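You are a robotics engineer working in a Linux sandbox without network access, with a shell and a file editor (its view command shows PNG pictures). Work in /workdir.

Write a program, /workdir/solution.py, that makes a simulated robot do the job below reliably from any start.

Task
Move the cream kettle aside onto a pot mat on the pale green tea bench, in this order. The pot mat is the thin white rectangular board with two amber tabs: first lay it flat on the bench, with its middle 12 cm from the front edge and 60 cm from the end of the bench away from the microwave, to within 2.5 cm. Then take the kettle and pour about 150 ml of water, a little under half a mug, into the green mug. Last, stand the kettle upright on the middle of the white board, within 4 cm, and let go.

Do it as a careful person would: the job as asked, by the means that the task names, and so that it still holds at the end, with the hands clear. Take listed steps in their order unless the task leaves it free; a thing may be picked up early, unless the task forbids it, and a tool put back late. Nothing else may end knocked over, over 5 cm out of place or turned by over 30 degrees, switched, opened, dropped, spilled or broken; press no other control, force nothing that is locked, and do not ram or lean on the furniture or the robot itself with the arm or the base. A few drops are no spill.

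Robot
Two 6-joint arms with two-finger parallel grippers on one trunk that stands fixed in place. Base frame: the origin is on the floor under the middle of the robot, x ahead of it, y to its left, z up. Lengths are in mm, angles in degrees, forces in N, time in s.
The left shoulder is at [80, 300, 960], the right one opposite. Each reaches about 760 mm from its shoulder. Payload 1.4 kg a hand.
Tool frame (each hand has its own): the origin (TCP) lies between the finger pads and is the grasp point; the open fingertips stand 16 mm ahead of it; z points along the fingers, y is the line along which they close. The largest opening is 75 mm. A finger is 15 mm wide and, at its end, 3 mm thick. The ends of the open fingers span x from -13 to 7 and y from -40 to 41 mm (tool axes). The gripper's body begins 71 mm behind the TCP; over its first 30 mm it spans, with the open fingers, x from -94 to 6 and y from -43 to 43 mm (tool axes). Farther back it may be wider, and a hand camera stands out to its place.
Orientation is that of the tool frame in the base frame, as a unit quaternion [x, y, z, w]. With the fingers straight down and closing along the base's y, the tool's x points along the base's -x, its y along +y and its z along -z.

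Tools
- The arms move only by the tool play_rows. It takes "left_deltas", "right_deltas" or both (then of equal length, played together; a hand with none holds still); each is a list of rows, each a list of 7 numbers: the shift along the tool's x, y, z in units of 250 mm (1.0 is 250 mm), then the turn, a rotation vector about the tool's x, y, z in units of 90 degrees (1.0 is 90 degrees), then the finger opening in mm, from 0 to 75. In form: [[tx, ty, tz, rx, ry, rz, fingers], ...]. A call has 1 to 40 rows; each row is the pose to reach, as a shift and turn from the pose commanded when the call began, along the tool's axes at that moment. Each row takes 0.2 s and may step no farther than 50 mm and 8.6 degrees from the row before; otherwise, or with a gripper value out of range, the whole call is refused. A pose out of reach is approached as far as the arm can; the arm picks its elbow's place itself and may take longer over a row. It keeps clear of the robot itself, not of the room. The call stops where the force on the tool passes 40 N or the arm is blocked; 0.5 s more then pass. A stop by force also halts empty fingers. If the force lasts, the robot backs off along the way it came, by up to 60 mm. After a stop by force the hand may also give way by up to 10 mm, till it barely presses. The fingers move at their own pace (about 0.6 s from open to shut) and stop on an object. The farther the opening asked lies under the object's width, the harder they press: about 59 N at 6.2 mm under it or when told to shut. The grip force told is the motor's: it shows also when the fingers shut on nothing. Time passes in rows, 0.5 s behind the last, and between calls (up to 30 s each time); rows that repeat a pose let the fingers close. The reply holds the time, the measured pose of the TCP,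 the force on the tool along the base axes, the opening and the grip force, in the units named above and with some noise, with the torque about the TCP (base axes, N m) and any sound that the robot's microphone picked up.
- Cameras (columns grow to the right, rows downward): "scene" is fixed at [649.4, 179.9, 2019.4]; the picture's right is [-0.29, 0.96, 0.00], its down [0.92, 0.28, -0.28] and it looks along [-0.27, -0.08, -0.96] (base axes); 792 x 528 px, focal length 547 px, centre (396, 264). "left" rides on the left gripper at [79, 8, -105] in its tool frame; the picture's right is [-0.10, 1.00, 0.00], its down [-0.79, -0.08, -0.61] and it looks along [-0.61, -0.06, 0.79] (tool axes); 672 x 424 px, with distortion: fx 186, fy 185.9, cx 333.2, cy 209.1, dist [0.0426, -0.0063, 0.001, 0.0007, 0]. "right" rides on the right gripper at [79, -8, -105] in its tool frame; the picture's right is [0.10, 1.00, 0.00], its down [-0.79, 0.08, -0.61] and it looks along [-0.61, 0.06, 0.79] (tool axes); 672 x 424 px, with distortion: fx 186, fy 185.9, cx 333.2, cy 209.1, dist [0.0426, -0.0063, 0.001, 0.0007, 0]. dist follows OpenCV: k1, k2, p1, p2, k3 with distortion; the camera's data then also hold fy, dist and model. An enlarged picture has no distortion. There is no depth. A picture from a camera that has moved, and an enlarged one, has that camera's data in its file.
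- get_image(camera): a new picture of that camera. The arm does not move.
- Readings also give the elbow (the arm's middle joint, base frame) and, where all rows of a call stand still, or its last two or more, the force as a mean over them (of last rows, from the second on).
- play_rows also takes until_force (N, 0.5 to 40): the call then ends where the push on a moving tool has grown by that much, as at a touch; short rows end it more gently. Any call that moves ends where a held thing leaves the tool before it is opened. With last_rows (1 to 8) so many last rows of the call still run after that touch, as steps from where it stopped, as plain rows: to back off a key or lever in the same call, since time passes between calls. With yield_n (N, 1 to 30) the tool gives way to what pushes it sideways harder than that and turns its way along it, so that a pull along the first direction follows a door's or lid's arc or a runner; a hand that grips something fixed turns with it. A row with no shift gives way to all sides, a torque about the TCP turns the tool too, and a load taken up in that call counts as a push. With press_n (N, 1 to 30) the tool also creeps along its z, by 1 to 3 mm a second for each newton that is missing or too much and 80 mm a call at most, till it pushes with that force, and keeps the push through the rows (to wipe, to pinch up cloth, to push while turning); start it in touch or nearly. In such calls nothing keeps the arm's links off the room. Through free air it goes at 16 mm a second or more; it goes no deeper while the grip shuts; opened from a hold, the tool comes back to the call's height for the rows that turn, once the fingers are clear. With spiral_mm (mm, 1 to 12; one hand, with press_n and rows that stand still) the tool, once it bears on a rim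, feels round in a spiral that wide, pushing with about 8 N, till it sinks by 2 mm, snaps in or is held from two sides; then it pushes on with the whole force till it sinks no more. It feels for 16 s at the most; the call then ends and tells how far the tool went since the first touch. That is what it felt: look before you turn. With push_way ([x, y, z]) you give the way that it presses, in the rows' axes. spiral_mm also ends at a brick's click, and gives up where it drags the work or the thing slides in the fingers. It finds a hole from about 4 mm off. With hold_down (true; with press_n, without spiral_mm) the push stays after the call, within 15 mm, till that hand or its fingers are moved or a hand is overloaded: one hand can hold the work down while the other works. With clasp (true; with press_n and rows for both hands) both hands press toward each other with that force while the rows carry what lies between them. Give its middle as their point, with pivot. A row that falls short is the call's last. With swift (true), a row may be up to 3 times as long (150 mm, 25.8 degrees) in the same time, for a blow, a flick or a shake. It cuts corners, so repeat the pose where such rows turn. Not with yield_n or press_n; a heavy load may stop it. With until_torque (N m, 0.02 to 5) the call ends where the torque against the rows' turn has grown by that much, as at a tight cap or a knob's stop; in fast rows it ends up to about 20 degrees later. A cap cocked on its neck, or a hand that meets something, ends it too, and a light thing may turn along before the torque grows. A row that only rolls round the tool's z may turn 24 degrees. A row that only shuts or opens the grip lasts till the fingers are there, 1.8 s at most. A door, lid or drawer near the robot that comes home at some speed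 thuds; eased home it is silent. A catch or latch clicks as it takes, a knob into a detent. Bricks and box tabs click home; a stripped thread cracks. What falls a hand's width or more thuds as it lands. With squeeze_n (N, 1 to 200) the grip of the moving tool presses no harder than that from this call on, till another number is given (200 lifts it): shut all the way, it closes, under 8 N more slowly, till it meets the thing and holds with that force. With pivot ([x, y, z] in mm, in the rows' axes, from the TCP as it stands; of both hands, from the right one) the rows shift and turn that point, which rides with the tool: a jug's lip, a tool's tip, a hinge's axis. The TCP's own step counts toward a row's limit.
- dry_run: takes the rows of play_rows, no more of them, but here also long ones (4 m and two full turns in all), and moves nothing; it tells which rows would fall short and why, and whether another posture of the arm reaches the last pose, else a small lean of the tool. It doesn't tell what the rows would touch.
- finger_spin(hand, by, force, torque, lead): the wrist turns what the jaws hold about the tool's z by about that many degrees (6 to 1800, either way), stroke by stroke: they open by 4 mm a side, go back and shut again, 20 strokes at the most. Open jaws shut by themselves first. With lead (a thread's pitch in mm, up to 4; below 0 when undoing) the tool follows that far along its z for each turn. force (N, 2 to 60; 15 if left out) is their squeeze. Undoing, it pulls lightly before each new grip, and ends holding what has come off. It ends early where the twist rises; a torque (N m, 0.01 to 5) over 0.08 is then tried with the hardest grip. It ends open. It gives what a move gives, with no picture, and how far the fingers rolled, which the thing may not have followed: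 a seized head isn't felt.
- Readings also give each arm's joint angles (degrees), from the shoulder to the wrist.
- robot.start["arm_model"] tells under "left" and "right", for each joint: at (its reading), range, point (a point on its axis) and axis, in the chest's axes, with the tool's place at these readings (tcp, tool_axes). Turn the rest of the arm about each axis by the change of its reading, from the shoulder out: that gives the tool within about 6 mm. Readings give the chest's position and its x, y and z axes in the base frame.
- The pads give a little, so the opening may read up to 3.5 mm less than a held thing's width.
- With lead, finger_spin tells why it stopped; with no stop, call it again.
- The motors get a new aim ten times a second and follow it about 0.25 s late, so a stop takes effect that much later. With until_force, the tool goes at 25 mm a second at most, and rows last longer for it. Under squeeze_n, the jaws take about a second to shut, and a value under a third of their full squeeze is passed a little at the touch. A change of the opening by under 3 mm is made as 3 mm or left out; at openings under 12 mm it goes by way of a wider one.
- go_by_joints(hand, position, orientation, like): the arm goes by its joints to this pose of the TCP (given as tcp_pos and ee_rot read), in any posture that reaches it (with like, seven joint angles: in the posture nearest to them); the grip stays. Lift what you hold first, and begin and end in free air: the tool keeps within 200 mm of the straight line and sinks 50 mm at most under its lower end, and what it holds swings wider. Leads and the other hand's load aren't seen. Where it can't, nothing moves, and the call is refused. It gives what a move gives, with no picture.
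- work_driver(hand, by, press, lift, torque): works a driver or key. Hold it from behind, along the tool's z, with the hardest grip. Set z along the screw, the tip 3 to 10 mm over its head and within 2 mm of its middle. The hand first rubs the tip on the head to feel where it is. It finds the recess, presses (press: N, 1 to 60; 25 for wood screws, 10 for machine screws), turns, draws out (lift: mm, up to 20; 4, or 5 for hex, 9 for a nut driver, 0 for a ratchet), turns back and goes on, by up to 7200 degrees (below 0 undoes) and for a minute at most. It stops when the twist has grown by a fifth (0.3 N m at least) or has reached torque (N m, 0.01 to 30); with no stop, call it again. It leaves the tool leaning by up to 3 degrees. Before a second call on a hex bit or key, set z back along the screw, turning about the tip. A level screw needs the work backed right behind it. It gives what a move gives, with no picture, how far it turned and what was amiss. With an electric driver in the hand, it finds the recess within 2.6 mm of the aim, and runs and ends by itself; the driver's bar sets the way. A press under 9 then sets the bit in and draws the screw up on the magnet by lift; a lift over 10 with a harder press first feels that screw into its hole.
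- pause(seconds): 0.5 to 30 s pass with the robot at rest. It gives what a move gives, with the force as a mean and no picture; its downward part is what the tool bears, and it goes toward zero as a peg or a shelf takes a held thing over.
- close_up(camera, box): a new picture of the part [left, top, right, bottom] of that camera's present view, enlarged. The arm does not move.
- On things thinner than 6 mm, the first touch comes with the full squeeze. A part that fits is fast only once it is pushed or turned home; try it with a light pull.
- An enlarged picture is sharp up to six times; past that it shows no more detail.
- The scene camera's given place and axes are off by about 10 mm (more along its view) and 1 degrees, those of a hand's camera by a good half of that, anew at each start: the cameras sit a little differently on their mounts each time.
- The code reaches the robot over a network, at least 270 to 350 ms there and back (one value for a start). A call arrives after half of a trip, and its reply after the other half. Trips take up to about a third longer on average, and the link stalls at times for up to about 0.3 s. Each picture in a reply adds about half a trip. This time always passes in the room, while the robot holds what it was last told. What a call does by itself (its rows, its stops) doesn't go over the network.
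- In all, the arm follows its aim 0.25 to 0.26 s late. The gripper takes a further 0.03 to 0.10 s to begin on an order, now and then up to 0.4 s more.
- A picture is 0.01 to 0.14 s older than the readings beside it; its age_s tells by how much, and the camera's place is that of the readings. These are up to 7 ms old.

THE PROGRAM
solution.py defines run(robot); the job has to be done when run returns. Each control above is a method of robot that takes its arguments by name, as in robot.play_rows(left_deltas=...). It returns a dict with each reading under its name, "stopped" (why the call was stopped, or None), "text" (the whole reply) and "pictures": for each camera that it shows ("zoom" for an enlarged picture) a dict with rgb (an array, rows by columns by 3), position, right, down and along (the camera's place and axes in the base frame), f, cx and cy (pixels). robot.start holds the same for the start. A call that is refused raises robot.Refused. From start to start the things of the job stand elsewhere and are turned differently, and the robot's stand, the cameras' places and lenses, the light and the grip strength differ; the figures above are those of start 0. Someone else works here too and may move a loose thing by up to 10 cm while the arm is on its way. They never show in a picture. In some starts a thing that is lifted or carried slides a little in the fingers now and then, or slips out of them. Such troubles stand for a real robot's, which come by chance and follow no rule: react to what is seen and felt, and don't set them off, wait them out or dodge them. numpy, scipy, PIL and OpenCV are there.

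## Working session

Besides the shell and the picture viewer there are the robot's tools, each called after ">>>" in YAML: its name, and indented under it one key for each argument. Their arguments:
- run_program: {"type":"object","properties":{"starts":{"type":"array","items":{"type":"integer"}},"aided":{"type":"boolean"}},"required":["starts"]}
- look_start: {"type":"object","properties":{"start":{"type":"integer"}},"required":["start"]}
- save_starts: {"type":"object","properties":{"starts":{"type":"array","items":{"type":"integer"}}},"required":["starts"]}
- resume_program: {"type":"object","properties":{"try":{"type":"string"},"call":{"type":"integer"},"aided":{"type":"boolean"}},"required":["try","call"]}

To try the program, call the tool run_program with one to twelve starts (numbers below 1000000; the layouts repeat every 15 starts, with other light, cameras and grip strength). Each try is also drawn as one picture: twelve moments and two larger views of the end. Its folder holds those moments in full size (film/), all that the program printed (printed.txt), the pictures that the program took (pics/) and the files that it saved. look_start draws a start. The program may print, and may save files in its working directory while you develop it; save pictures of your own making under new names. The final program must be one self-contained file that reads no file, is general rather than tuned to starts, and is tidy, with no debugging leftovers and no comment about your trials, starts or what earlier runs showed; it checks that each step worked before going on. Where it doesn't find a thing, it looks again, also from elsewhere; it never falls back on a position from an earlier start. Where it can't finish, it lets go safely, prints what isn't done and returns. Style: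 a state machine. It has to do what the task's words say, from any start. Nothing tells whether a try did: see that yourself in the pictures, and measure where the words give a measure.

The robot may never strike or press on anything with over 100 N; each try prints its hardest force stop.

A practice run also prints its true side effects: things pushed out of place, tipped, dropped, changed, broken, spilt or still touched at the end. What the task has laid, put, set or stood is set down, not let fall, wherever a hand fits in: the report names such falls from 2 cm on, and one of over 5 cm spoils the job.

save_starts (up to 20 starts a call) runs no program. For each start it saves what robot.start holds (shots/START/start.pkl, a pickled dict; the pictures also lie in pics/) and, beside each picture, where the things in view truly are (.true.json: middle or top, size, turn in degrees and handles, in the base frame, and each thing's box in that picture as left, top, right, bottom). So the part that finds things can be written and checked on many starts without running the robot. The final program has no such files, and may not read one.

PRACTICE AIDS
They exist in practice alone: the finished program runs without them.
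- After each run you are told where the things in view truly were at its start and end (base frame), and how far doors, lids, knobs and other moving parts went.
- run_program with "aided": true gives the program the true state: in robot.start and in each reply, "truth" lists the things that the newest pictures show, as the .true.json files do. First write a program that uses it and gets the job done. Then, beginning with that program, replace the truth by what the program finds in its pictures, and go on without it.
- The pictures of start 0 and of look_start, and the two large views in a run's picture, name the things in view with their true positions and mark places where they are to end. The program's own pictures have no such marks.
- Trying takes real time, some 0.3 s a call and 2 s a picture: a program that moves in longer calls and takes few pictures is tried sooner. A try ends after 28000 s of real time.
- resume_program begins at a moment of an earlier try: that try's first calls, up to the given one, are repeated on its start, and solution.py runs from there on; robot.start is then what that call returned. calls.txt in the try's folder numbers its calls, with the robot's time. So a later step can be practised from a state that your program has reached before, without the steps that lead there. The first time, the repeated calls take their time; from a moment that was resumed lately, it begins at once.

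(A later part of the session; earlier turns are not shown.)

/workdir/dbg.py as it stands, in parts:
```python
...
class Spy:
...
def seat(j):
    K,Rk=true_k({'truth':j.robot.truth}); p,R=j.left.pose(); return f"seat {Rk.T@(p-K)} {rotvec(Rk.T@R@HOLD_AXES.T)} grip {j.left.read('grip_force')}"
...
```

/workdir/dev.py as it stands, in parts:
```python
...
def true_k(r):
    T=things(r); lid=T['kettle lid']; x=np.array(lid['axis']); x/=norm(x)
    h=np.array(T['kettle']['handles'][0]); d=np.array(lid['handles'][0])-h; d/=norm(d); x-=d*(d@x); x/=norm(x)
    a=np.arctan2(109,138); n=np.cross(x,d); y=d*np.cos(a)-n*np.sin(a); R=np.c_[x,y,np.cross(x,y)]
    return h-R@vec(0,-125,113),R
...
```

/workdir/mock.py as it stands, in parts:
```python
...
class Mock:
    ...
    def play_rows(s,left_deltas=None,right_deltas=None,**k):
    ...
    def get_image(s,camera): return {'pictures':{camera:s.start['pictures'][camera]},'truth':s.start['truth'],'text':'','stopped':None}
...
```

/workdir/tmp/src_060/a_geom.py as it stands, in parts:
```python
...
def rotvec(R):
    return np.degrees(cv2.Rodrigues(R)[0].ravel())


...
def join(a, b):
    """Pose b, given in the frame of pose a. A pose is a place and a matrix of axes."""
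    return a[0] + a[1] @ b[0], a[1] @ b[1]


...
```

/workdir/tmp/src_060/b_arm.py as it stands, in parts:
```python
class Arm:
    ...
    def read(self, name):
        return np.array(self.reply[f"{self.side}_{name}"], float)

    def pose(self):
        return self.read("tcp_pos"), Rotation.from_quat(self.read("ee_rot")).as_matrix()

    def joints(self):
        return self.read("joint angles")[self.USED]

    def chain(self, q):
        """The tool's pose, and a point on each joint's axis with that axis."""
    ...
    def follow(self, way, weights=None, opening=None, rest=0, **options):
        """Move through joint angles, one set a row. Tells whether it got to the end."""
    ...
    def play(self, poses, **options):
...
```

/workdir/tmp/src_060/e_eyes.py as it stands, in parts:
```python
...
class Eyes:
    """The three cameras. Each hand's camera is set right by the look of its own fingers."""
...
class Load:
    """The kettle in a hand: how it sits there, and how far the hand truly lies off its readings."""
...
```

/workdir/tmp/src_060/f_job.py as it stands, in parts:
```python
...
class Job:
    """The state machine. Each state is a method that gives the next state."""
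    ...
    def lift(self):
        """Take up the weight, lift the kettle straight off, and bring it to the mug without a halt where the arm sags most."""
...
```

View /workdir/tmp/v.png

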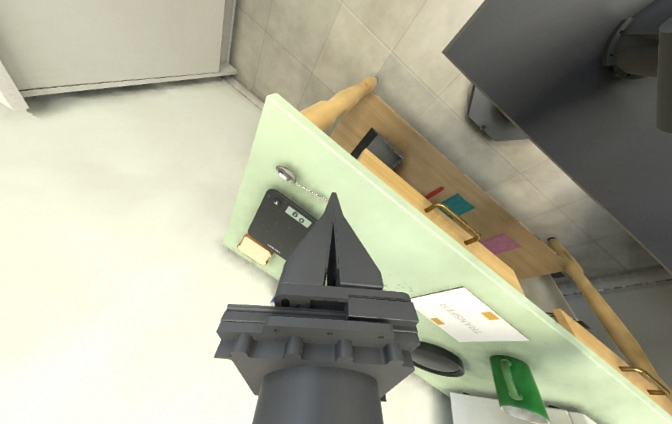

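>>> resume_program:
  try: "060_start128"
  call: 33

```text
start 128: the program ran to its end; ended at 91 s after 0 calls; force stops 0; side effects: kettle tipped; kettle is still touched; kettle doesn't lie flat; picture: runs/065_start128/film.png
truly, at the start (base frame, mm): place mat blank middle [509.0, -142.0, 902.0], turned -90.0 degrees; tea bench top [608.0, 150.0, 900.0], turned -90.0 degrees; kettle middle [688.0, 137.0, 1014.0], turned -90.0 degrees; mug middle [478.0, 182.0, 947.0], turned -109.0 degrees; microwave timer dial middle [438.0, 467.0, 997.0], turned to 0.0 degrees (shut 0.0, open 300.0); microwave power dial middle [438.0, 467.0, 1094.0], turned to 180.0 degrees (shut 0.0, open 180.0); teaspoon middle [423.0, -470.0, 907.0], turned -90.0 degrees; kitchen scale tare button middle [495.0, -505.0, 919.0], slid to -0.0 (shut 0.0, open 2.0); kettle switch middle [591.0, 113.0, 938.0], turned to 0.0 degrees (shut 0.0, open 14.0); tea bench first drawer middle [511.0, 480.0, 797.0], slid to 0.0 (shut 0.0, open 320.0); kitchen scale middle [581.0, -450.0, 909.0], turned -90.0 degrees; kettle lid middle [689.0, 165.0, 1115.0], turned to -0.0 degrees (shut 0.0, open 82.0); kettle base middle [688.0, 168.0, 911.0], turned -90.0 degrees; microwave door middle [466.0, 696.0, 1041.0], turned to 0.0 degrees (shut 0.0, open 100.0)
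truly, at the end (base frame, mm): place mat blank middle [457.0, -4.0, 902.0], turned -91.0 degrees; kettle middle [285.0, 157.0, 1139.0], turned -146.0 degrees; mug middle [478.0, 182.0, 947.0], turned -109.0 degrees; kettle lid middle [373.0, 207.0, 1168.0], turned to -0.0 degrees (shut 0.0, open 82.0); kettle switch middle [169.0, 202.0, 1125.0], turned to -0.0 degrees (shut 0.0, open 14.0); microwave power dial middle [438.0, 467.0, 1094.0], turned to 180.0 degrees (shut 0.0, open 180.0); toaster lever middle [702.0, -150.0, 1026.0], slid to -0.0 (shut 0.0, open 76.0); toaster cancel button middle [596.0, -120.0, 938.0], slid to -0.0 (shut 0.0, open 2.0)
truly, parts that move: microwave timer dial turns from 0 (shut) to 300 (open) degrees: 0 at the start, 0 to 0 on the way, 0 at the end; microwave power dial turns from 0 (shut) to 180 (open) degrees: 180 at the start, 180 to 180 on the way, 180 at the end; kitchen scale tare button slides from 0 (shut) to 2 (open) mm: -0 at the start, -0 to -0 on the way, -0 at the end; kettle switch turns from 0 (shut) to 14 (open) degrees: 0 at the start, 0 to 0 on the way, -0 at the end; tea bench first drawer slides from 0 (shut) to 320 (open) mm: 0 at the start, 0 to 0 on the way, 0 at the end; kettle lid turns from 0 (shut) to 82 (open) degrees: -0 at the start, -0 to -0 on the way, -0 at the end; microwave door turns from 0 (shut) to 100 (open) degrees: 0 at the start, 0 to 0 on the way, 0 at the end; toaster lever slides from 0 (shut) to 76 (open) mm: -0 at the start, -0 to -0 on the way, -0 at the end
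['time_s: 90.7', 'left_tcp_pos: [255.3, 122.5, 1232.1]', 'left_ee_rot: [0.041, 0.72, -0.644, 0.253]', 'left_force: [2.1, 1.3, -11.4]', 'left_moment: [-0.41, 0.22, -0.01]', 'left_finger_gap: 20.3', 'left_grip_force: 56.7', 'left_joint angles: [2.5, -34.2, 0.0, 117.7, 13.1, 20.8, 59.1]', 'left_elbow: [-68.1, 306.0, 1178.2]']
```

```bash
cd /workdir; cat > solution.py <<'EOF'
def run(robot):
    s=robot.start; print(s['stopped'], [l[:200] for l in s['text'].split('\n') if l.startswith(('left_tcp','left_fing','left_ee','stop','time','heard','sound'))])
EOF
grep -E ">>|\[grip\]|\[lift\]" runs/053_start108/printed.txt | cut -c1-330;  cat runs/052_start102/calls.txt | tr '\n' ';' | cut -c1-1100; cat runs/052_start102/printed.txt
```

```text
40 99.6 [grip] K [691.2 119.9 916.2] est-true [12.9  1.7 -0.8] [ 2.3  3.  -0.8] tcp-in-K [   4.3 -126.8   83. ] gap 22.8 seat [   4.3 -126.8   83. ] [  2.    1.9 -10.7] grip 56.1 trk [-0.5 -4.2 -1.8] lead 10 gap 22.8 Kettle@l40:0.66/56
   >> 41 103.9 ['stopped in row 13 (left hand): the held thing left the tool; the commanded pose is now the measured one']
41 103.9 [lift] lip true [172.9  89.7 115.1] est [122.6 126.1 305.5] tilt 3.4 rot err [ -6.6 -19.4 -31.5] seat [-51.7 -80.3 288.4] [ -2.4 -18.7 -40.9] grip 38.7 trk [0. 0. 0.] lead 0 gap 0.0
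   >> 49 122.1 ['stopped in row 2 (left hand): the arm was blocked (hand on something outside); the commanded pose is now the measured one']
   >> 55 134.0 ['stopped in row 7 (left hand): the arm was blocked (hand on something outside); the commanded pose is now the measured one']
   >> 63 151.7 ['stopped in row 1 (left hand): the arm was blocked (hand on something outside); the commanded pose is now the measured one']
   >> 67 157.1 ['stopped in row 1 (left hand): the arm was blocked (hand on something outside); the commanded pose is now the measured one']
1 7.2 s play_rows;2 7.5 s get_image;3 8.1 s get_image;4 18.1 s play_rows;5 20.6 s play_rows;6 20.9 s get_image;7 24.8 s play_rows;8 26.5 s play_rows;9 27.6 s play_rows;10 29.0 s play_rows;11 30.7 s play_rows;12 35.4 s play_rows;13 35.7 s get_image;14 36.3 s get_image;15 47.6 s play_rows;16 48.0 s get_image;17 48.9 s get_image;18 58.0 s play_rows;19 58.4 s get_image;20 61.6 s play_rows;21 61.9 s get_image;22 64.3 s play_rows;23 64.7 s get_image;24 66.9 s play_rows;25 68.0 s play_rows;26 69.2 s play_rows;27 70.4 s play_rows;28 72.6 s play_rows;29 73.0 s get_image;30 77.9 s play_rows;31 79.3 s play_rows;32 81.2 s play_rows;33 84.5 s play_rows;34 85.0 s get_image;35 92.4 s play_rows;36 92.8 s get_image;37 95.8 s play_rows;38 96.8 s play_rows;39 97.9 s play_rows;40 99.0 s play_rows;41 99.4 s get_image;42 101.7 s play_rows;43 102.8 s play_rows;44 103.9 s play_rows;45 104.9 s play_rows;46 105.3 s get_image;
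Step 'lift' failed: the kettle slipped out.
Step 'approach' failed: the left arm does not reach [ 768.  -36. 1034.].
Not done: pour the water; stand the kettle on the mat.
```

>>> resume_program:
  try: "053_start102"
  call: 31

```text
start 102: the program ran to its end; ended at 80 s after 0 calls; force stops 0; side effects: none; picture: runs/066_start102/film.png
truly, at the start (base frame, mm): place mat blank middle [383.0, -130.0, 902.0], turned -90.0 degrees; tea bench top [608.0, 100.0, 900.0], turned -90.0 degrees; kettle middle [688.0, 87.0, 1014.0], turned -90.0 degrees; mug middle [425.0, 200.0, 947.0], turned 108.0 degrees; microwave timer dial middle [438.0, 417.0, 997.0], turned to 0.0 degrees (shut 0.0, open 300.0); teaspoon middle [370.0, -458.0, 907.0], turned -90.0 degrees; microwave power dial middle [438.0, 417.0, 1094.0], turned to 180.0 degrees (shut 0.0, open 180.0); kitchen scale tare button middle [442.0, -493.0, 919.0], slid to -0.0 (shut 0.0, open 2.0); kitchen scale middle [528.0, -438.0, 909.0], turned -90.0 degrees; tea bench first drawer middle [511.0, 430.0, 797.0], slid to 0.0 (shut 0.0, open 320.0); microwave door middle [466.0, 646.0, 1041.0], turned to 0.0 degrees (shut 0.0, open 100.0); kettle switch middle [591.0, 63.0, 938.0], turned to 0.0 degrees (shut 0.0, open 14.0); tea bench second drawer middle [511.0, -230.0, 797.0], slid to 0.0 (shut 0.0, open 320.0); toaster browning dial middle [540.0, -168.0, 938.0], turned to 100.0 degrees (shut 0.0, open 250.0); kettle lid middle [689.0, 115.0, 1115.0], turned to -0.0 degrees (shut 0.0, open 82.0); kettle base middle [688.0, 118.0, 911.0], turned -90.0 degrees
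truly, at the end (base frame, mm): place mat blank middle [450.0, -40.0, 902.0], turned -90.0 degrees; tea bench top [608.0, 100.0, 900.0], turned -90.0 degrees; kettle middle [658.0, 126.0, 1014.0], turned 152.0 degrees; mug middle [425.0, 200.0, 947.0], turned 108.0 degrees; teaspoon middle [370.0, -458.0, 907.0], turned -90.0 degrees; kitchen scale tare button middle [442.0, -493.0, 919.0], slid to -0.0 (shut 0.0, open 2.0); kettle lid middle [682.0, 112.0, 1115.0], turned to -0.0 degrees (shut 0.0, open 82.0); kitchen scale middle [528.0, -438.0, 909.0], turned -90.0 degrees; toaster lever middle [649.0, -138.0, 1026.0], slid to -0.0 (shut 0.0, open 76.0); toaster browning dial middle [540.0, -168.0, 938.0], turned to 100.0 degrees (shut 0.0, open 250.0); toaster middle [680.0, -138.0, 995.0], turned -90.0 degrees; tea bench second drawer middle [511.0, -230.0, 797.0], slid to 0.0 (shut 0.0, open 320.0)
truly, parts that move: microwave timer dial turns from 0 (shut) to 300 (open) degrees: 0 at the start, 0 to 0 on the way, 0 at the end; microwave power dial turns from 0 (shut) to 180 (open) degrees: 180 at the start, 180 to 180 on the way, 180 at the end; kitchen scale tare button slides from 0 (shut) to 2 (open) mm: -0 at the start, -0 to -0 on the way, -0 at the end; tea bench first drawer slides from 0 (shut) to 320 (open) mm: 0 at the start, 0 to 0 on the way, 0 at the end; microwave door turns from 0 (shut) to 100 (open) degrees: 0 at the start, 0 to 0 on the way, 0 at the end; kettle switch turns from 0 (shut) to 14 (open) degrees: 0 at the start, 0 to 0 on the way, 0 at the end; tea bench second drawer slides from 0 (shut) to 320 (open) mm: 0 at the start, 0 to 0 on the way, 0 at the end; toaster browning dial turns from 0 (shut) to 250 (open) degrees: 100 at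 the start, 100 to 100 on the way, 100 at the end
stopped in row 19 (left hand): the held thing left the tool; the commanded pose is now the measured one ['time_s: 80.3', 'left_tcp_pos: [576.5, 33.2, 1353.3]', 'left_ee_rot: [0.073, 0.597, -0.275, 0.75]', 'left_finger_gap: 0.0', 'stopped in row 19 (left hand): the held thing left the tool; the commanded pose is now the measured one']
```

```bash
cd /workdir; ls runs/065_start128/film runs/064_start128/film runs/064_start128/pics runs/063_start128/pics; python3 -c "
from PIL import Image
import glob
a=Image.open('runs/060_start128/film/08_89s.png').convert('RGB'); b=Image.open(sorted(glob.glob('runs/065_start128/film/*.png'))[-1]).convert('RGB')
c=Image.open(sorted(glob.glob('runs/063_start128/pics/*scene.png'))[-1]).convert('RGB'); d=Image.open(sorted(glob.glob('runs/064_start128/pics/*scene.png'))[-1]).convert('RGB')
W=Image.new('RGB',(1320,880))
for i,m in enumerate((a,b,c,d)): W.paste(m.resize((660,440)),((i%2)*660,(i//2)*440))
W.save('tmp/v.png')"
```

```text
runs/063_start128/pics:
039_left.json
039_left.png
040_scene.json
040_scene.png

runs/064_start128/film:
00_63s.png
01_75s.png
02_75s.png
03_89s.png
04_89s.png
05_102s.png
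06_102s.png
07_113s.png
08_113s.png
09_114s.png
10_114s.png
11_115s.png

runs/064_start128/pics:
057_left.json
057_left.png
058_scene.json
058_scene.png

runs/065_start128/film:
00_63s.png
01_63s.png
02_75s.png
03_75s.png
04_75s.png
05_75s.png
06_89s.png
07_89s.png
08_89s.png
09_89s.png
10_91s.png
11_91s.png
```

View /workdir/tmp/v.png

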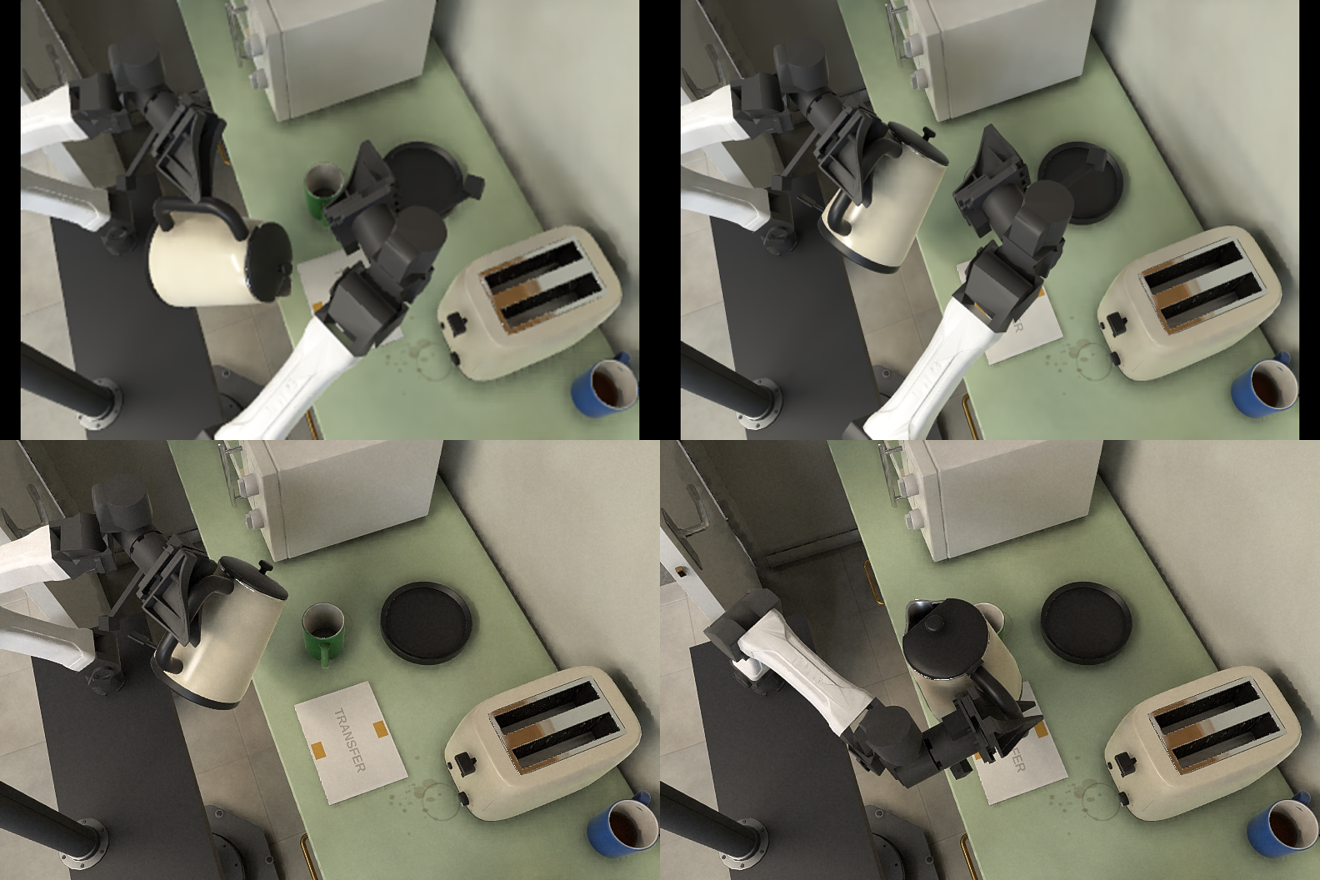

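```bash
cd /workdir; grep -v '^\s*$' runs/054_start102/printed.txt | cut -c1-260; cat runs/054_start102/calls.txt | tr '\n' ';' | cut -c1-600; ls tmp/src_052; diff tmp/src_052/f_job.py src/f_job.py | head -120 | grep -c .
```

```text
2 K [690.7 118.8 915.9] [-0.  -0.   2.9] tcp [ 709.    -5.1 1021. ] seat [  12.  -124.7  105. ] [-8.  -0.4 -2.5] grip 59.8 gap 21.1 F [-16.9   9.6  -5.9] [680.0, -138.0, 995.0]
   >> 6 79.9 ['stopped in row 2 (left hand): the arm was blocked; the commanded pose is now the measured one']
4 K [691.9 118.8 915.9] [-0.  -0.1  2.4] tcp [ 709.2   -5.5 1020.9] seat [  12.2 -125.   104.9] [-7.8 -0.2 -2.4] grip 60.4 gap 21.1 F [ 2.2 -0.1 -0.4] [680.0, -138.0, 995.0]
8 79.9 [lift] lip true [107.7 234.3 114.9] est [110.2 246.6 126.7] tilt 0.1 rot err [0.3 0.  0. ] seat [  12.2 -125.   104.9] [-7.8 -0.2 -2.4] grip 60.4 trk [0. 0. 0.] lead 0 gap 21.1
1 7.2 s play_rows;2 7.6 s get_image;3 8.1 s get_image;4 18.1 s play_rows;5 20.6 s play_rows;6 20.9 s get_image;7 24.8 s play_rows;8 26.4 s play_rows;9 27.7 s play_rows;10 28.9 s play_rows;11 30.4 s play_rows;12 32.0 s play_rows;13 36.7 s play_rows;14 37.1 s get_image;15 37.7 s get_image;16 48.8 s play_rows;17 49.2 s get_image;18 50.1 s get_image;19 59.5 s play_rows;20 59.9 s get_image;21 63.0 s play_rows;22 63.3 s get_image;23 65.8 s play_rows;24 66.2 s get_image;25 68.4 s play_rows;26 69.5 s play_rows;27 70.6 s play_rows;28 71.9 s play_rows;29 74.0 s play_rows;30 74.3 s get_image;31 74.9 s ge
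a_geom.py
b_arm.py
c_view.py
d_things.py
e_eyes.py
f_job.py
83
```

```bash
cd /workdir; cat > tmp/mk_old.py <<'EOF'
import glob,sys,re
d,tail,consts=sys.argv[1:4]
src='\n\n\n'.join(open(f).read().strip('\n') for f in sorted(glob.glob(d+'/*.py')))+'\n'
states=sorted(set(re.findall(r'self\.(\w+)(?![\w(.\[])',' '.join(l for l in open(d+'/f_job.py') if re.match(r'\s*(return|state =) ',l))))&set(re.findall(r'def (\w+)\(self\):',open(d+'/f_job.py').read())))
open('/workdir/solution.py','w').write(src+f'\nSTATES={states}\n'+open('/workdir/dbg.py').read()+'\n'+consts+'\n'+open(tail).read())
EOF
cat > tmp/tail11.py <<'EOF'
def restore_quiet(robot,run,call):
    s=pickle.load(open(f'/workdir/runs/{run}/states.pkl','rb'))[call]
    def init(self,robot,arms): self.robot,self.arms,self.mounts,self.frames=robot,arms,s['mounts'],{}
    Eyes.__init__=init; j=Job(Spy(robot)); vars(j).update(s['job'])
    for a,d in zip((j.left,j.right),s['arms']): vars(a).update(d)
    if s['load']: j.load=Load.__new__(Load); vars(j.load).update(s['load'],arm=j.left)
    return j
def run(robot):
    j=restore_quiet(robot,RUN,CALL)
    arm=j.left; play=arm.play
    def cut(poses,**o):
        for i,p in enumerate(poses[:LAST]): print(i+1,p[0],end='; ')
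        ok=play(poses[:LAST],**o)
        K,Rk=true_k({'truth':j.robot.get_image(camera='scene')['truth']}); j.robot.get_image(camera='left')
        print('\nK',K,rotvec(Rk),'tcp',arm.pose()[0],seat(j),'gap',arm.read('finger_gap'),'F',arm.read('force'),arm.read('moment'),arm.joints())
        raise SystemExit
    arm.play=cut
    try: j.lift()
    except SystemExit: pass
    print('\n'*2+' '*300)
EOF
python3 tmp/mk_old.py tmp/src_052 tmp/tail11.py "RUN,CALL,LAST='053_start102',30,22"; python3 -c "import solution"
```

```text
(no output)
```

>>> resume_program:
  try: "053_start102"
  call: 30
  aided: true

```text
start 102: the program ran to its end; ended at 81 s after 3 calls; force stops 0; side effects: kettle tipped; kettle doesn't lie flat; picture: runs/067_start102/film.png
truly, at the start (base frame, mm): place mat blank middle [383.0, -130.0, 902.0], turned -90.0 degrees; tea bench top [608.0, 100.0, 900.0], turned -90.0 degrees; kettle middle [688.0, 87.0, 1014.0], turned -90.0 degrees; mug middle [425.0, 200.0, 947.0], turned 108.0 degrees; microwave timer dial middle [438.0, 417.0, 997.0], turned to 0.0 degrees (shut 0.0, open 300.0); teaspoon middle [370.0, -458.0, 907.0], turned -90.0 degrees; microwave power dial middle [438.0, 417.0, 1094.0], turned to 180.0 degrees (shut 0.0, open 180.0); kitchen scale tare button middle [442.0, -493.0, 919.0], slid to -0.0 (shut 0.0, open 2.0); kitchen scale middle [528.0, -438.0, 909.0], turned -90.0 degrees; tea bench first drawer middle [511.0, 430.0, 797.0], slid to 0.0 (shut 0.0, open 320.0); microwave door middle [466.0, 646.0, 1041.0], turned to 0.0 degrees (shut 0.0, open 100.0); kettle switch middle [591.0, 63.0, 938.0], turned to 0.0 degrees (shut 0.0, open 14.0); tea bench second drawer middle [511.0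, -230.0, 797.0], slid to 0.0 (shut 0.0, open 320.0); toaster browning dial middle [540.0, -168.0, 938.0], turned to 100.0 degrees (shut 0.0, open 250.0); kettle lid middle [689.0, 115.0, 1115.0], turned to -0.0 degrees (shut 0.0, open 82.0); kettle base middle [688.0, 118.0, 911.0], turned -90.0 degrees
truly, at the end (base frame, mm): place mat blank middle [450.0, -40.0, 902.0], turned -90.0 degrees; tea bench top [608.0, 100.0, 900.0], turned -90.0 degrees; kettle middle [500.0, 119.0, 1002.0], turned 178.0 degrees; mug middle [425.0, 200.0, 947.0], turned 108.0 degrees; teaspoon middle [370.0, -458.0, 907.0], turned -90.0 degrees; kitchen scale tare button middle [442.0, -493.0, 919.0], slid to -0.0 (shut 0.0, open 2.0); kettle lid middle [456.0, 121.0, 1097.0], turned to -0.0 degrees (shut 0.0, open 82.0); kitchen scale middle [528.0, -438.0, 909.0], turned -90.0 degrees; toaster lever middle [649.0, -138.0, 1026.0], slid to -0.0 (shut 0.0, open 76.0); toaster browning dial middle [540.0, -168.0, 938.0], turned to 100.0 degrees (shut 0.0, open 250.0); toaster middle [680.0, -138.0, 995.0], turned -90.0 degrees; tea bench second drawer middle [511.0, -230.0, 797.0], slid to 0.0 (shut 0.0, open 320.0)
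truly, parts that move: microwave timer dial turns from 0 (shut) to 300 (open) degrees: 0 at the start, 0 to 0 on the way, 0 at the end; microwave power dial turns from 0 (shut) to 180 (open) degrees: 180 at the start, 180 to 180 on the way, 180 at the end; kitchen scale tare button slides from 0 (shut) to 2 (open) mm: -0 at the start, -0 to -0 on the way, -0 at the end; tea bench first drawer slides from 0 (shut) to 320 (open) mm: 0 at the start, 0 to 0 on the way, 0 at the end; microwave door turns from 0 (shut) to 100 (open) degrees: 0 at the start, 0 to 0 on the way, 0 at the end; kettle switch turns from 0 (shut) to 14 (open) degrees: 0 at the start, 0 to 0 on the way, 0 at the end; tea bench second drawer slides from 0 (shut) to 320 (open) mm: 0 at the start, 0 to 0 on the way, 0 at the end; toaster browning dial turns from 0 (shut) to 250 (open) degrees: 100 at the start, 100 to 100 on the way, 100 at the end
1 [ 712.8   -3.  1025.5]; 2 [ 714.4   -1.8 1047. ]; 3 [ 715.2   -0.2 1068.5]; 4 [ 711.7    5.2 1113.2]; 5 [ 708.9    8.2 1140.2]; 6 [ 705.2   11.6 1167.5]; 7 [ 701.3   14.5 1189.3]; 8 [ 699.6   14.7 1194.9]; 9 [ 697.8   14.9 1200.5]; 10 [ 696.    15.2 1206. ]; 11 [ 694.2   15.4 1211.6]; 12 [ 687.8   14.6 1217.7]; 13 [ 679.6   15.  1235.2]; 14 [ 667.    15.5 1250.8]; 15 [ 654.2   16.3 1266.2]; 16 [ 633.1   20.2 1291.9]; 17 [ 611.2   24.9 1316. ]; 18 [ 588.4   29.7 1338.4]; 19 [ 565.    34.6 1358.8]; 20 [ 541.1   39.4 1377.1]; 21 [ 517.    44.2 1393.2]; 22 [ 492.9   49.  1407. ];    >> 1 79.3 ['stopped in row 19 (left hand): the held thing left the tool; the commanded pose is now the measured one']

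K [587.2 115.2 947.6] [ 30.9 -31.9 -88.3] tcp [ 580.    32.2 1353.4] seat [ 90.  253.8 316.3] [-26.7  -4.6  73.8] grip 42.0 gap 0.0 F [-0.2 -0.4  3.2] [-0.1  0.  -0. ] [26.  22.9 51.4 -0.4 89.1 13.1]
3 79.3 [lift] lip true [ 97.5  54.7 151.2] est [ 24.6 193.4 427.7] tilt 39.3 rot err [-20.1   1.4  76. ] seat [ 90.  253.8 316.3] [-26.7  -4.6  73.8] grip 42.0 trk [0. 0. 0.] lead 0 gap 0.0
```

```bash
cd /workdir; python3 tmp/mk_old.py tmp/src_052 tmp/tail11.py "RUN,CALL,LAST='053_start102',30,14"
```

```text
(no output)
```

>>> resume_program:
  try: "053_start102"
  call: 30
  aided: true

```text
start 102: the program ran to its end; ended at 80 s after 3 calls; force stops 0; side effects: kettle is still touched; picture: runs/068_start102/film.png
truly, at the start (base frame, mm): place mat blank middle [383.0, -130.0, 902.0], turned -90.0 degrees; tea bench top [608.0, 100.0, 900.0], turned -90.0 degrees; kettle middle [688.0, 87.0, 1014.0], turned -90.0 degrees; mug middle [425.0, 200.0, 947.0], turned 108.0 degrees; microwave timer dial middle [438.0, 417.0, 997.0], turned to 0.0 degrees (shut 0.0, open 300.0); teaspoon middle [370.0, -458.0, 907.0], turned -90.0 degrees; microwave power dial middle [438.0, 417.0, 1094.0], turned to 180.0 degrees (shut 0.0, open 180.0); kitchen scale tare button middle [442.0, -493.0, 919.0], slid to -0.0 (shut 0.0, open 2.0); kitchen scale middle [528.0, -438.0, 909.0], turned -90.0 degrees; tea bench first drawer middle [511.0, 430.0, 797.0], slid to 0.0 (shut 0.0, open 320.0); microwave door middle [466.0, 646.0, 1041.0], turned to 0.0 degrees (shut 0.0, open 100.0); kettle switch middle [591.0, 63.0, 938.0], turned to 0.0 degrees (shut 0.0, open 14.0); tea bench second drawer middle [511.0, -230.0, 797.0], slid to 0.0 (shut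 0.0, open 320.0); toaster browning dial middle [540.0, -168.0, 938.0], turned to 100.0 degrees (shut 0.0, open 250.0); kettle lid middle [689.0, 115.0, 1115.0], turned to -0.0 degrees (shut 0.0, open 82.0); kettle base middle [688.0, 118.0, 911.0], turned -90.0 degrees
truly, at the end (base frame, mm): place mat blank middle [450.0, -40.0, 902.0], turned -90.0 degrees; tea bench top [608.0, 100.0, 900.0], turned -90.0 degrees; kettle middle [672.0, 85.0, 1026.0], turned -103.0 degrees; mug middle [425.0, 200.0, 947.0], turned 108.0 degrees; toaster lever middle [649.0, -138.0, 1026.0], slid to -0.0 (shut 0.0, open 76.0); toaster middle [680.0, -138.0, 995.0], turned -90.0 degrees; kettle switch middle [561.0, 86.0, 969.0], turned to 0.0 degrees (shut 0.0, open 14.0); kettle lid middle [697.0, 109.0, 1125.0], turned to -0.0 degrees (shut 0.0, open 82.0); kettle base middle [688.0, 118.0, 911.0], turned -90.0 degrees; teaspoon middle [370.0, -458.0, 907.0], turned -90.0 degrees; toaster browning dial middle [540.0, -168.0, 938.0], turned to 100.0 degrees (shut 0.0, open 250.0); kitchen scale tare button middle [442.0, -493.0, 919.0], slid to -0.0 (shut 0.0, open 2.0); kitchen scale middle [528.0, -438.0, 909.0], turned -90.0 degrees; mug middle [768.0, -298.0, 947.0], turned 30.0 degrees; tea bench second drawer middle [511.0, -230.0, 797.0], slid to 0.0 (shut 0.0, open 320.0)
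truly, parts that move: microwave timer dial turns from 0 (shut) to 300 (open) degrees: 0 at the start, 0 to 0 on the way, 0 at the end; microwave power dial turns from 0 (shut) to 180 (open) degrees: 180 at the start, 180 to 180 on the way, 180 at the end; kitchen scale tare button slides from 0 (shut) to 2 (open) mm: -0 at the start, -0 to -0 on the way, -0 at the end; tea bench first drawer slides from 0 (shut) to 320 (open) mm: 0 at the start, 0 to 0 on the way, 0 at the end; microwave door turns from 0 (shut) to 100 (open) degrees: 0 at the start, 0 to 0 on the way, 0 at the end; kettle switch turns from 0 (shut) to 14 (open) degrees: 0 at the start, 0 to 0 on the way, 0 at the end; tea bench second drawer slides from 0 (shut) to 320 (open) mm: 0 at the start, 0 to 0 on the way, 0 at the end; toaster browning dial turns from 0 (shut) to 250 (open) degrees: 100 at the start, 100 to 100 on the way, 100 at the end
1 [ 712.8   -3.  1025.5]; 2 [ 714.4   -1.8 1047. ]; 3 [ 715.2   -0.2 1068.5]; 4 [ 711.7    5.2 1113.2]; 5 [ 708.9    8.2 1140.2]; 6 [ 705.2   11.6 1167.5]; 7 [ 701.3   14.5 1189.3]; 8 [ 699.6   14.7 1194.9]; 9 [ 697.8   14.9 1200.5]; 10 [ 696.    15.2 1206. ]; 11 [ 694.2   15.4 1211.6]; 12 [ 687.8   14.6 1217.7]; 13 [ 679.6   15.  1235.2]; 14 [ 667.    15.5 1250.8];    >> 1 78.9 ['stopped in row 14 (left hand): the arm was blocked; the commanded pose is now the measured one']

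K [662.3 120.1 929.6] [  1.1  10.3 -13.4] tcp [ 664.5   -8.2 1036.7] seat [  12.3 -124.5  110.9] [-7.4 -0.8 -0.4] grip 58.5 gap 20.8 F [-7.   3.4 -9.3] [-0.9 -0.2  0.1] [28.  47.8 51.1 11.  98.1 15.5]
3 78.9 [lift] lip true [127.4 253.1 125.3] est [127.6 261.9 145.7] tilt 10.3 rot err [ 0.7 -0.5  2.1] seat [  12.3 -124.5  110.9] [-7.4 -0.8 -0.4] grip 58.5 trk [0. 0. 0.] lead 0 gap 20.8
```

```bash
cd /workdir; cat > tmp/tail12.py <<'EOF'
def restore_quiet(robot,run,call):
    s=pickle.load(open(f'/workdir/runs/{run}/states.pkl','rb'))[call]
    def init(self,robot,arms): self.robot,self.arms,self.mounts,self.frames=robot,arms,s['mounts'],{}
    Eyes.__init__=init; j=Job(Spy(robot)); vars(j).update(s['job'])
    for a,d in zip((j.left,j.right),s['arms']): vars(a).update(d)
    if s['load']: j.load=Load.__new__(Load); vars(j.load).update(s['load'],arm=j.left)
    return j
def run(robot):
    j=restore_quiet(robot,RUN,CALL)
    arm=j.left; play=arm.play; follow=arm.follow
    def fol(way,weights=None,**o):
        print('aims',*[f'{i+1}:{arm.chain(q)[0][0].round()}' for i,q in enumerate(way[:LAST]) if i>LAST-6]); print('q',way[LAST-1],'sag',arm.sag(way[LAST-1],13.5)); return follow(way[:LAST],weights[:LAST],**o)
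    def tell(tag):
        K,Rk=true_k({'truth':j.robot.get_image(camera='scene')['truth']})
        print(tag,'K',K,rotvec(Rk),'tcp',arm.pose()[0],'gap',arm.read('finger_gap'),'F',arm.read('force'),arm.read('moment'),arm.joints())
    def cut(poses,**o):
        print('last command',len(poses),poses[-1][0])
        ok=play(poses,**o); tell('stop')
        arm.reply=robot.play_rows(left_deltas=[[0,0,0,0,0,0,75]]*8); tell('open')
        raise SystemExit
    arm.play=cut; arm.follow=fol
    try: j.lift()
    except SystemExit: pass
    print('\n'*2+' '*300)
EOF
python3 tmp/mk_old.py tmp/src_052 tmp/tail12.py "RUN,CALL,LAST='053_start102',30,14"
```

```text
(no output)
```

>>> resume_program:
  try: "053_start102"
  call: 30
  aided: true

```text
start 102: the program ran to its end; ended at 83 s after 4 calls; force stops 0; side effects: none; picture: runs/069_start102/film.png
truly, at the start (base frame, mm): place mat blank middle [383.0, -130.0, 902.0], turned -90.0 degrees; tea bench top [608.0, 100.0, 900.0], turned -90.0 degrees; kettle middle [688.0, 87.0, 1014.0], turned -90.0 degrees; mug middle [425.0, 200.0, 947.0], turned 108.0 degrees; microwave timer dial middle [438.0, 417.0, 997.0], turned to 0.0 degrees (shut 0.0, open 300.0); teaspoon middle [370.0, -458.0, 907.0], turned -90.0 degrees; microwave power dial middle [438.0, 417.0, 1094.0], turned to 180.0 degrees (shut 0.0, open 180.0); kitchen scale tare button middle [442.0, -493.0, 919.0], slid to -0.0 (shut 0.0, open 2.0); kitchen scale middle [528.0, -438.0, 909.0], turned -90.0 degrees; tea bench first drawer middle [511.0, 430.0, 797.0], slid to 0.0 (shut 0.0, open 320.0); microwave door middle [466.0, 646.0, 1041.0], turned to 0.0 degrees (shut 0.0, open 100.0); kettle switch middle [591.0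, 63.0, 938.0], turned to 0.0 degrees (shut 0.0, open 14.0); tea bench second drawer middle [511.0, -230.0, 797.0], slid to 0.0 (shut 0.0, open 320.0); toaster browning dial middle [540.0, -168.0, 938.0], turned to 100.0 degrees (shut 0.0, open 250.0); kettle lid middle [689.0, 115.0, 1115.0], turned to -0.0 degrees (shut 0.0, open 82.0); kettle base middle [688.0, 118.0, 911.0], turned -90.0 degrees
truly, at the end (base frame, mm): place mat blank middle [450.0, -40.0, 902.0], turned -90.0 degrees; tea bench top [608.0, 100.0, 900.0], turned -90.0 degrees; kettle middle [700.0, 84.0, 1014.0], turned -76.0 degrees; mug middle [425.0, 200.0, 947.0], turned 108.0 degrees; kettle lid middle [694.0, 111.0, 1115.0], turned to -0.0 degrees (shut 0.0, open 82.0); toaster lever middle [649.0, -138.0, 1026.0], slid to -0.0 (shut 0.0, open 76.0); toaster middle [680.0, -138.0, 995.0], turned -90.0 degrees; kettle switch middle [612.0, 37.0, 938.0], turned to 0.0 degrees (shut 0.0, open 14.0); teaspoon middle [370.0, -458.0, 907.0], turned -90.0 degrees; kettle base middle [688.0, 118.0, 911.0], turned -90.0 degrees; kitchen scale tare button middle [442.0, -493.0, 919.0], slid to -0.0 (shut 0.0, open 2.0); toaster browning dial middle [540.0, -168.0, 938.0], turned to 100.0 degrees (shut 0.0, open 250.0); kitchen scale middle [528.0, -438.0, 909.0], turned -90.0 degrees; mug middle [768.0, -298.0, 947.0], turned 30.0 degrees; tea bench second drawer middle [511.0, -230.0, 797.0], slid to 0.0 (shut 0.0, open 320.0)
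truly, parts that move: microwave timer dial turns from 0 (shut) to 300 (open) degrees: 0 at the start, 0 to 0 on the way, 0 at the end; microwave power dial turns from 0 (shut) to 180 (open) degrees: 180 at the start, 180 to 180 on the way, 180 at the end; kitchen scale tare button slides from 0 (shut) to 2 (open) mm: -0 at the start, -0 to -0 on the way, -0 at the end; tea bench first drawer slides from 0 (shut) to 320 (open) mm: 0 at the start, 0 to 0 on the way, 0 at the end; microwave door turns from 0 (shut) to 100 (open) degrees: 0 at the start, 0 to 0 on the way, 0 at the end; kettle switch turns from 0 (shut) to 14 (open) degrees: 0 at the start, 0 to 0 on the way, 0 at the end; tea bench second drawer slides from 0 (shut) to 320 (open) mm: 0 at the start, 0 to 0 on the way, 0 at the end; toaster browning dial turns from 0 (shut) to 250 (open) degrees: 100 at the start, 100 to 100 on the way, 100 at the end
aims 10:[ 702.   -6. 1055.] 11:[ 701.   -6. 1060.] 12:[ 694.   -6. 1074.] 13:[ 687.   -6. 1088.] 14:[ 676.   -6. 1101.]
q [27.9 46.  48.3  5.8 99.8 13.9] sag [ 0.   6.   4.1 13.7 -1.8  8.7]
last command 14 [ 667.    15.5 1250.8]
   >> 1 78.7 ['stopped in row 14 (left hand): the arm was blocked; the commanded pose is now the measured one']
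stop K [662.9 118.2 929.6] [  0.6  10.3 -13.3] tcp [ 665.4   -8.9 1036.2] gap 20.8 F [-14.5   6.7 -11.1] [-0.8 -0.3  0.1] [28.1 48.3 50.3 11.5 98.5 16. ]
open K [692.  114.3 916. ] [-0.   0.  13.9] tcp [ 677.6   -9.6 1080.4] gap 75.1 F [ 4.  -2.5 -0.3] [-0.   0.1 -0.1] [28.  47.6 48.4  5.9 99.2 13.1]
3 78.7 [lift] lip true [106.7 218.  115. ] est [124.8 259.5 189.9] tilt 0.0 rot err [  1.6   1.3 -24.7] seat [ -43.8 -116.9  164.4] [ -6.5   2.9 -27. ] grip 0.0 trk [12.2 -0.7 44.2] lead 46 gap 75.1
```

```bash
cd /workdir; python3 tmp/mk_old.py tmp/src_052 tmp/tail12.py "RUN,CALL,LAST='053_start102',30,16"; sed -i "s/print(tag,'K',K,rotvec(Rk),/print(tag,'K',K,rotvec(Rk),seat(j),/" solution.py tmp/tail12.py; grep -n "def lift" -A14 tmp/src_052/f_job.py
```

```text
232:    def lift(self):
233-        """Take up the weight, lift the kettle straight off, and bring it to the mug without a halt where the arm sags most."""
234-        self.turn_right_arm(AWAY)
235-        self.choose_bearing()
236-        place, axes = start = self.load.pose()
237-        off, over, clear = ((place + vec(-back, 0, up), turn(Z, -angle) @ axes)
238-                            for back, up, angle in ((0, 40, 4), (0, 68, 10), (10, 95, 16)))
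239-        way = [start] * 3 + fill_in([start, off], 5.1, 5) + fill_in([off, over, clear], 15, 5)
240-        way += self.arch(clear, self.at_mug(ARRIVING), 24)
241-        self.carry(way, np.minimum(self.weight(), self.left.weight + 2 * np.arange(1, len(way) + 1)))
242-        return self.line_up if POUR in self.to_do else self.bring_back
243-
244-    def weight(self):
245-        return FULL_WEIGHT - WATER_WEIGHT * (POUR not in self.to_do)
246-
```

>>> resume_program:
  try: "053_start102"
  call: 30
  aided: true

```text
start 102: the program ran to its end; ended at 84 s after 4 calls; force stops 0; side effects: kettle lid is still touched; picture: runs/070_start102/film.png
truly, at the start (base frame, mm): place mat blank middle [383.0, -130.0, 902.0], turned -90.0 degrees; tea bench top [608.0, 100.0, 900.0], turned -90.0 degrees; kettle middle [688.0, 87.0, 1014.0], turned -90.0 degrees; mug middle [425.0, 200.0, 947.0], turned 108.0 degrees; microwave timer dial middle [438.0, 417.0, 997.0], turned to 0.0 degrees (shut 0.0, open 300.0); teaspoon middle [370.0, -458.0, 907.0], turned -90.0 degrees; microwave power dial middle [438.0, 417.0, 1094.0], turned to 180.0 degrees (shut 0.0, open 180.0); kitchen scale tare button middle [442.0, -493.0, 919.0], slid to -0.0 (shut 0.0, open 2.0); kitchen scale middle [528.0, -438.0, 909.0], turned -90.0 degrees; tea bench first drawer middle [511.0, 430.0, 797.0], slid to 0.0 (shut 0.0, open 320.0); microwave door middle [466.0, 646.0, 1041.0], turned to 0.0 degrees (shut 0.0, open 100.0); kettle switch middle [591.0, 63.0, 938.0], turned to 0.0 degrees (shut 0.0, open 14.0); tea bench second drawer middle [511.0, -230.0, 797.0], slid to 0.0 (shut 0.0, open 320.0); toaster browning dial middle [540.0, -168.0, 938.0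], turned to 100.0 degrees (shut 0.0, open 250.0); kettle lid middle [689.0, 115.0, 1115.0], turned to -0.0 degrees (shut 0.0, open 82.0); kettle base middle [688.0, 118.0, 911.0], turned -90.0 degrees
truly, at the end (base frame, mm): place mat blank middle [450.0, -40.0, 902.0], turned -90.0 degrees; tea bench top [608.0, 100.0, 900.0], turned -90.0 degrees; kettle middle [695.0, 55.0, 1021.0], turned -109.0 degrees; mug middle [425.0, 200.0, 947.0], turned 108.0 degrees; kettle lid middle [703.0, 89.0, 1120.0], turned to -0.0 degrees (shut 0.0, open 82.0); toaster lever middle [649.0, -138.0, 1026.0], slid to -0.0 (shut 0.0, open 76.0); teaspoon middle [370.0, -458.0, 907.0], turned -90.0 degrees; kettle switch middle [596.0, 58.0, 944.0], turned to 0.0 degrees (shut 0.0, open 14.0); toaster middle [680.0, -138.0, 995.0], turned -90.0 degrees; kitchen scale tare button middle [442.0, -493.0, 919.0], slid to -0.0 (shut 0.0, open 2.0); kettle base middle [696.0, 118.0, 911.0], turned -86.0 degrees; toaster browning dial middle [540.0, -168.0, 938.0], turned to 100.0 degrees (shut 0.0, open 250.0); kitchen scale middle [528.0, -438.0, 909.0], turned -90.0 degrees; mug middle [768.0, -298.0, 947.0], turned 30.0 degrees; tea bench second drawer middle [511.0, -230.0, 797.0], slid to 0.0 (shut 0.0, open 320.0)
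truly, parts that move: microwave timer dial turns from 0 (shut) to 300 (open) degrees: 0 at the start, 0 to 0 on the way, 0 at the end; microwave power dial turns from 0 (shut) to 180 (open) degrees: 180 at the start, 180 to 180 on the way, 180 at the end; kitchen scale tare button slides from 0 (shut) to 2 (open) mm: -0 at the start, -0 to -0 on the way, -0 at the end; tea bench first drawer slides from 0 (shut) to 320 (open) mm: 0 at the start, 0 to 0 on the way, 0 at the end; microwave door turns from 0 (shut) to 100 (open) degrees: 0 at the start, 0 to 0 on the way, 0 at the end; kettle switch turns from 0 (shut) to 14 (open) degrees: 0 at the start, 0 to 0 on the way, 0 at the end; tea bench second drawer slides from 0 (shut) to 320 (open) mm: 0 at the start, 0 to 0 on the way, 0 at the end; toaster browning dial turns from 0 (shut) to 250 (open) degrees: 100 at the start, 100 to 100 on the way, 100 at the end
aims 12:[ 694.   -6. 1074.] 13:[ 687.   -6. 1088.] 14:[ 676.   -6. 1101.] 15:[ 664.   -5. 1115.] 16:[ 646.   -1. 1142.]
q [27.1 38.  53.1  8.4 93.8 15.5] sag [ 0.   5.8  4.2 14.8 -1.5  8.4]
last command 16 [ 633.1   20.2 1291.9]
   >> 1 79.8 ['stopped in row 16 (left hand): the arm was blocked; the commanded pose is now the measured one']
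stop K [684.7  81.7 958.2] [ -9.9  33.7 -70.5] seat [  -3.4 -128.5  147.1] [  8.5 -34.3  52.6] grip 60.0 tcp [ 651.8   13.6 1138.3] gap 23.0 F [-7.7  3.5 -4.6] [-0.2 -0.1  0. ] [26.2 38.  53.   9.3 94.6 11.4]
open K [705.6  77.5 921.5] [ -4.3  -1.2 -18.5] seat [-22.9 -97.8 214.6] [-2.6  0.6  1.2] grip 0.0 tcp [ 651.1    8.8 1141.6] gap 75.1 F [ 1.7 -1.   1. ] [ 0.   0.1 -0.1] [26.4 38.  53.1  8.3 93.7 11.3]
3 79.8 [lift] lip true [153.8 255.7 114.4] est [102.3 252.7 251.2] tilt 4.4 rot err [5.5 1.  3.6] seat [-22.9 -97.8 214.6] [-2.6  0.6  1.2] grip 0.0 trk [-0.7 -4.8  3.3] lead 6 gap 75.1
```

```bash
cd /workdir; cat > solution.py <<'EOF'
def run(robot):
    s=robot.start; print(s['stopped'], [l[:200] for l in s['text'].split('\n') if l.startswith(('left_tcp','left_fing','left_ee','stop','time','heard','sound'))])
EOF
ls -la runs/060_start128 runs/053_start102 runs/063_start128 | head -40; ls runs/066_start102/film runs/063_start128/film | tr '\n' ' '
```

```text
runs/053_start102:
total 1464
drwxr-xr-x   4 agent agent    4096 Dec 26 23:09 .
drwxr-xr-x 162 agent agent    4096 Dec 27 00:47 ..
-rw-r--r--   1 agent agent     874 Jan  1  1970 calls.txt
drwxr-xr-x   2 agent agent    4096 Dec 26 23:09 film
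-rw-r--r--   1 agent agent 1378520 Jan  1  1970 film.png
drwxr-xr-x   2 agent agent    4096 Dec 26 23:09 pics
-rw-r--r--   1 agent agent    3305 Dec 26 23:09 printed.txt
-rw-r--r--   1 agent agent   63986 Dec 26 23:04 solution.py
-rw-r--r--   1 agent agent   25726 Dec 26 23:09 states.pkl

runs/060_start128:
total 1524
drwxr-xr-x   4 agent agent    4096 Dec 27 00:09 .
drwxr-xr-x 162 agent agent    4096 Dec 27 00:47 ..
-rw-r--r--   1 agent agent     853 Jan  1  1970 calls.txt
drwxr-xr-x   2 agent agent    4096 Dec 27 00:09 film
-rw-r--r--   1 agent agent 1472914 Jan  1  1970 film.png
drwxr-xr-x   2 agent agent    4096 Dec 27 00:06 pics
-rw-r--r--   1 agent agent     172 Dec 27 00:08 printed.txt
-rw-r--r--   1 agent agent   59997 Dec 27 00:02 solution.py

runs/063_start128:
total 996
drwxr-xr-x   4 agent agent   4096 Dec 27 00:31 .
drwxr-xr-x 162 agent agent   4096 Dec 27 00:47 ..
-rw-r--r--   1 agent agent    568 Jan  1  1970 calls.txt
drwxr-xr-x   2 agent agent   4096 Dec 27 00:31 film
-rw-r--r--   1 agent agent 989085 Jan  1  1970 film.png
drwxr-xr-x   2 agent agent   4096 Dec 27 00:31 pics
-rw-r--r--   1 agent agent    480 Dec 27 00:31 printed.txt
-rw-r--r--   1 agent agent    454 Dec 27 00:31 solution.py
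runs/063_start128/film: 00_63s.png 01_63s.png 02_75s.png 03_75s.png 04_75s.png 05_75s.png 06_76s.png 07_76s.png 08_76s.png 09_76s.png 10_76s.png 11_76s.png  runs/066_start102/film: 00_74s.png 01_74s.png 02_74s.png 03_80s.png 04_80s.png 05_80s.png 06_80s.png 07_80s.png 08_80s.png 09_80s.png 10_80s.png 11_80s.png 
```

>>> resume_program:
  try: "060_start128"
  call: 28

```text
start 128: the program ran to its end; ended at 77 s after 0 calls; force stops 0; side effects: kettle tipped; kettle is still touched; kettle doesn't lie flat; picture: runs/071_start128/film.png
truly, at the start (base frame, mm): place mat blank middle [509.0, -142.0, 902.0], turned -90.0 degrees; tea bench top [608.0, 150.0, 900.0], turned -90.0 degrees; kettle middle [688.0, 137.0, 1014.0], turned -90.0 degrees; mug middle [478.0, 182.0, 947.0], turned -109.0 degrees; microwave timer dial middle [438.0, 467.0, 997.0], turned to 0.0 degrees (shut 0.0, open 300.0); microwave power dial middle [438.0, 467.0, 1094.0], turned to 180.0 degrees (shut 0.0, open 180.0); teaspoon middle [423.0, -470.0, 907.0], turned -90.0 degrees; kitchen scale tare button middle [495.0, -505.0, 919.0], slid to -0.0 (shut 0.0, open 2.0); kettle switch middle [591.0, 113.0, 938.0], turned to 0.0 degrees (shut 0.0, open 14.0); tea bench first drawer middle [511.0, 480.0, 797.0], slid to 0.0 (shut 0.0, open 320.0); kitchen scale middle [581.0, -450.0, 909.0], turned -90.0 degrees; kettle lid middle [689.0, 165.0, 1115.0], turned to -0.0 degrees (shut 0.0, open 82.0); kettle base middle [688.0, 168.0, 911.0], turned -90.0 degrees; microwave door middle [466.0, 696.0, 1041.0], turned to 0.0 degrees (shut 0.0, open 100.0)
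truly, at the end (base frame, mm): place mat blank middle [457.0, -4.0, 902.0], turned -91.0 degrees; tea bench top [608.0, 150.0, 900.0], turned -90.0 degrees; kettle middle [290.0, 157.0, 1149.0], turned -149.0 degrees; mug middle [478.0, 182.0, 947.0], turned -109.0 degrees; kettle lid middle [375.0, 205.0, 1186.0], turned to -0.0 degrees (shut 0.0, open 82.0); kettle switch middle [176.0, 204.0, 1125.0], turned to -0.0 degrees (shut 0.0, open 14.0); teaspoon middle [423.0, -470.0, 907.0], turned -90.0 degrees; kitchen scale tare button middle [495.0, -505.0, 919.0], slid to -0.0 (shut 0.0, open 2.0); kitchen scale middle [581.0, -450.0, 909.0], turned -90.0 degrees; microwave power dial middle [438.0, 467.0, 1094.0], turned to 180.0 degrees (shut 0.0, open 180.0); toaster browning dial middle [593.0, -180.0, 938.0], turned to 100.0 degrees (shut 0.0, open 250.0)
truly, parts that move: microwave timer dial turns from 0 (shut) to 300 (open) degrees: 0 at the start, 0 to 0 on the way, 0 at the end; microwave power dial turns from 0 (shut) to 180 (open) degrees: 180 at the start, 180 to 180 on the way, 180 at the end; kitchen scale tare button slides from 0 (shut) to 2 (open) mm: -0 at the start, -0 to -0 on the way, -0 at the end; kettle switch turns from 0 (shut) to 14 (open) degrees: 0 at the start, 0 to 0 on the way, -0 at the end; tea bench first drawer slides from 0 (shut) to 320 (open) mm: 0 at the start, 0 to 0 on the way, 0 at the end; kettle lid turns from 0 (shut) to 82 (open) degrees: -0 at the start, -0 to -0 on the way, -0 at the end; microwave door turns from 0 (shut) to 100 (open) degrees: 0 at the start, 0 to 0 on the way, 0 at the end; toaster lever slides from 0 (shut) to 76 (open) mm: -0 at the start, -0 to -0 on the way, -0 at the end
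None ['time_s: 76.4', 'left_tcp_pos: [251.9, 121.8, 1237.8]', 'left_ee_rot: [0.078, 0.711, -0.639, 0.284]', 'left_finger_gap: 20.3']
```

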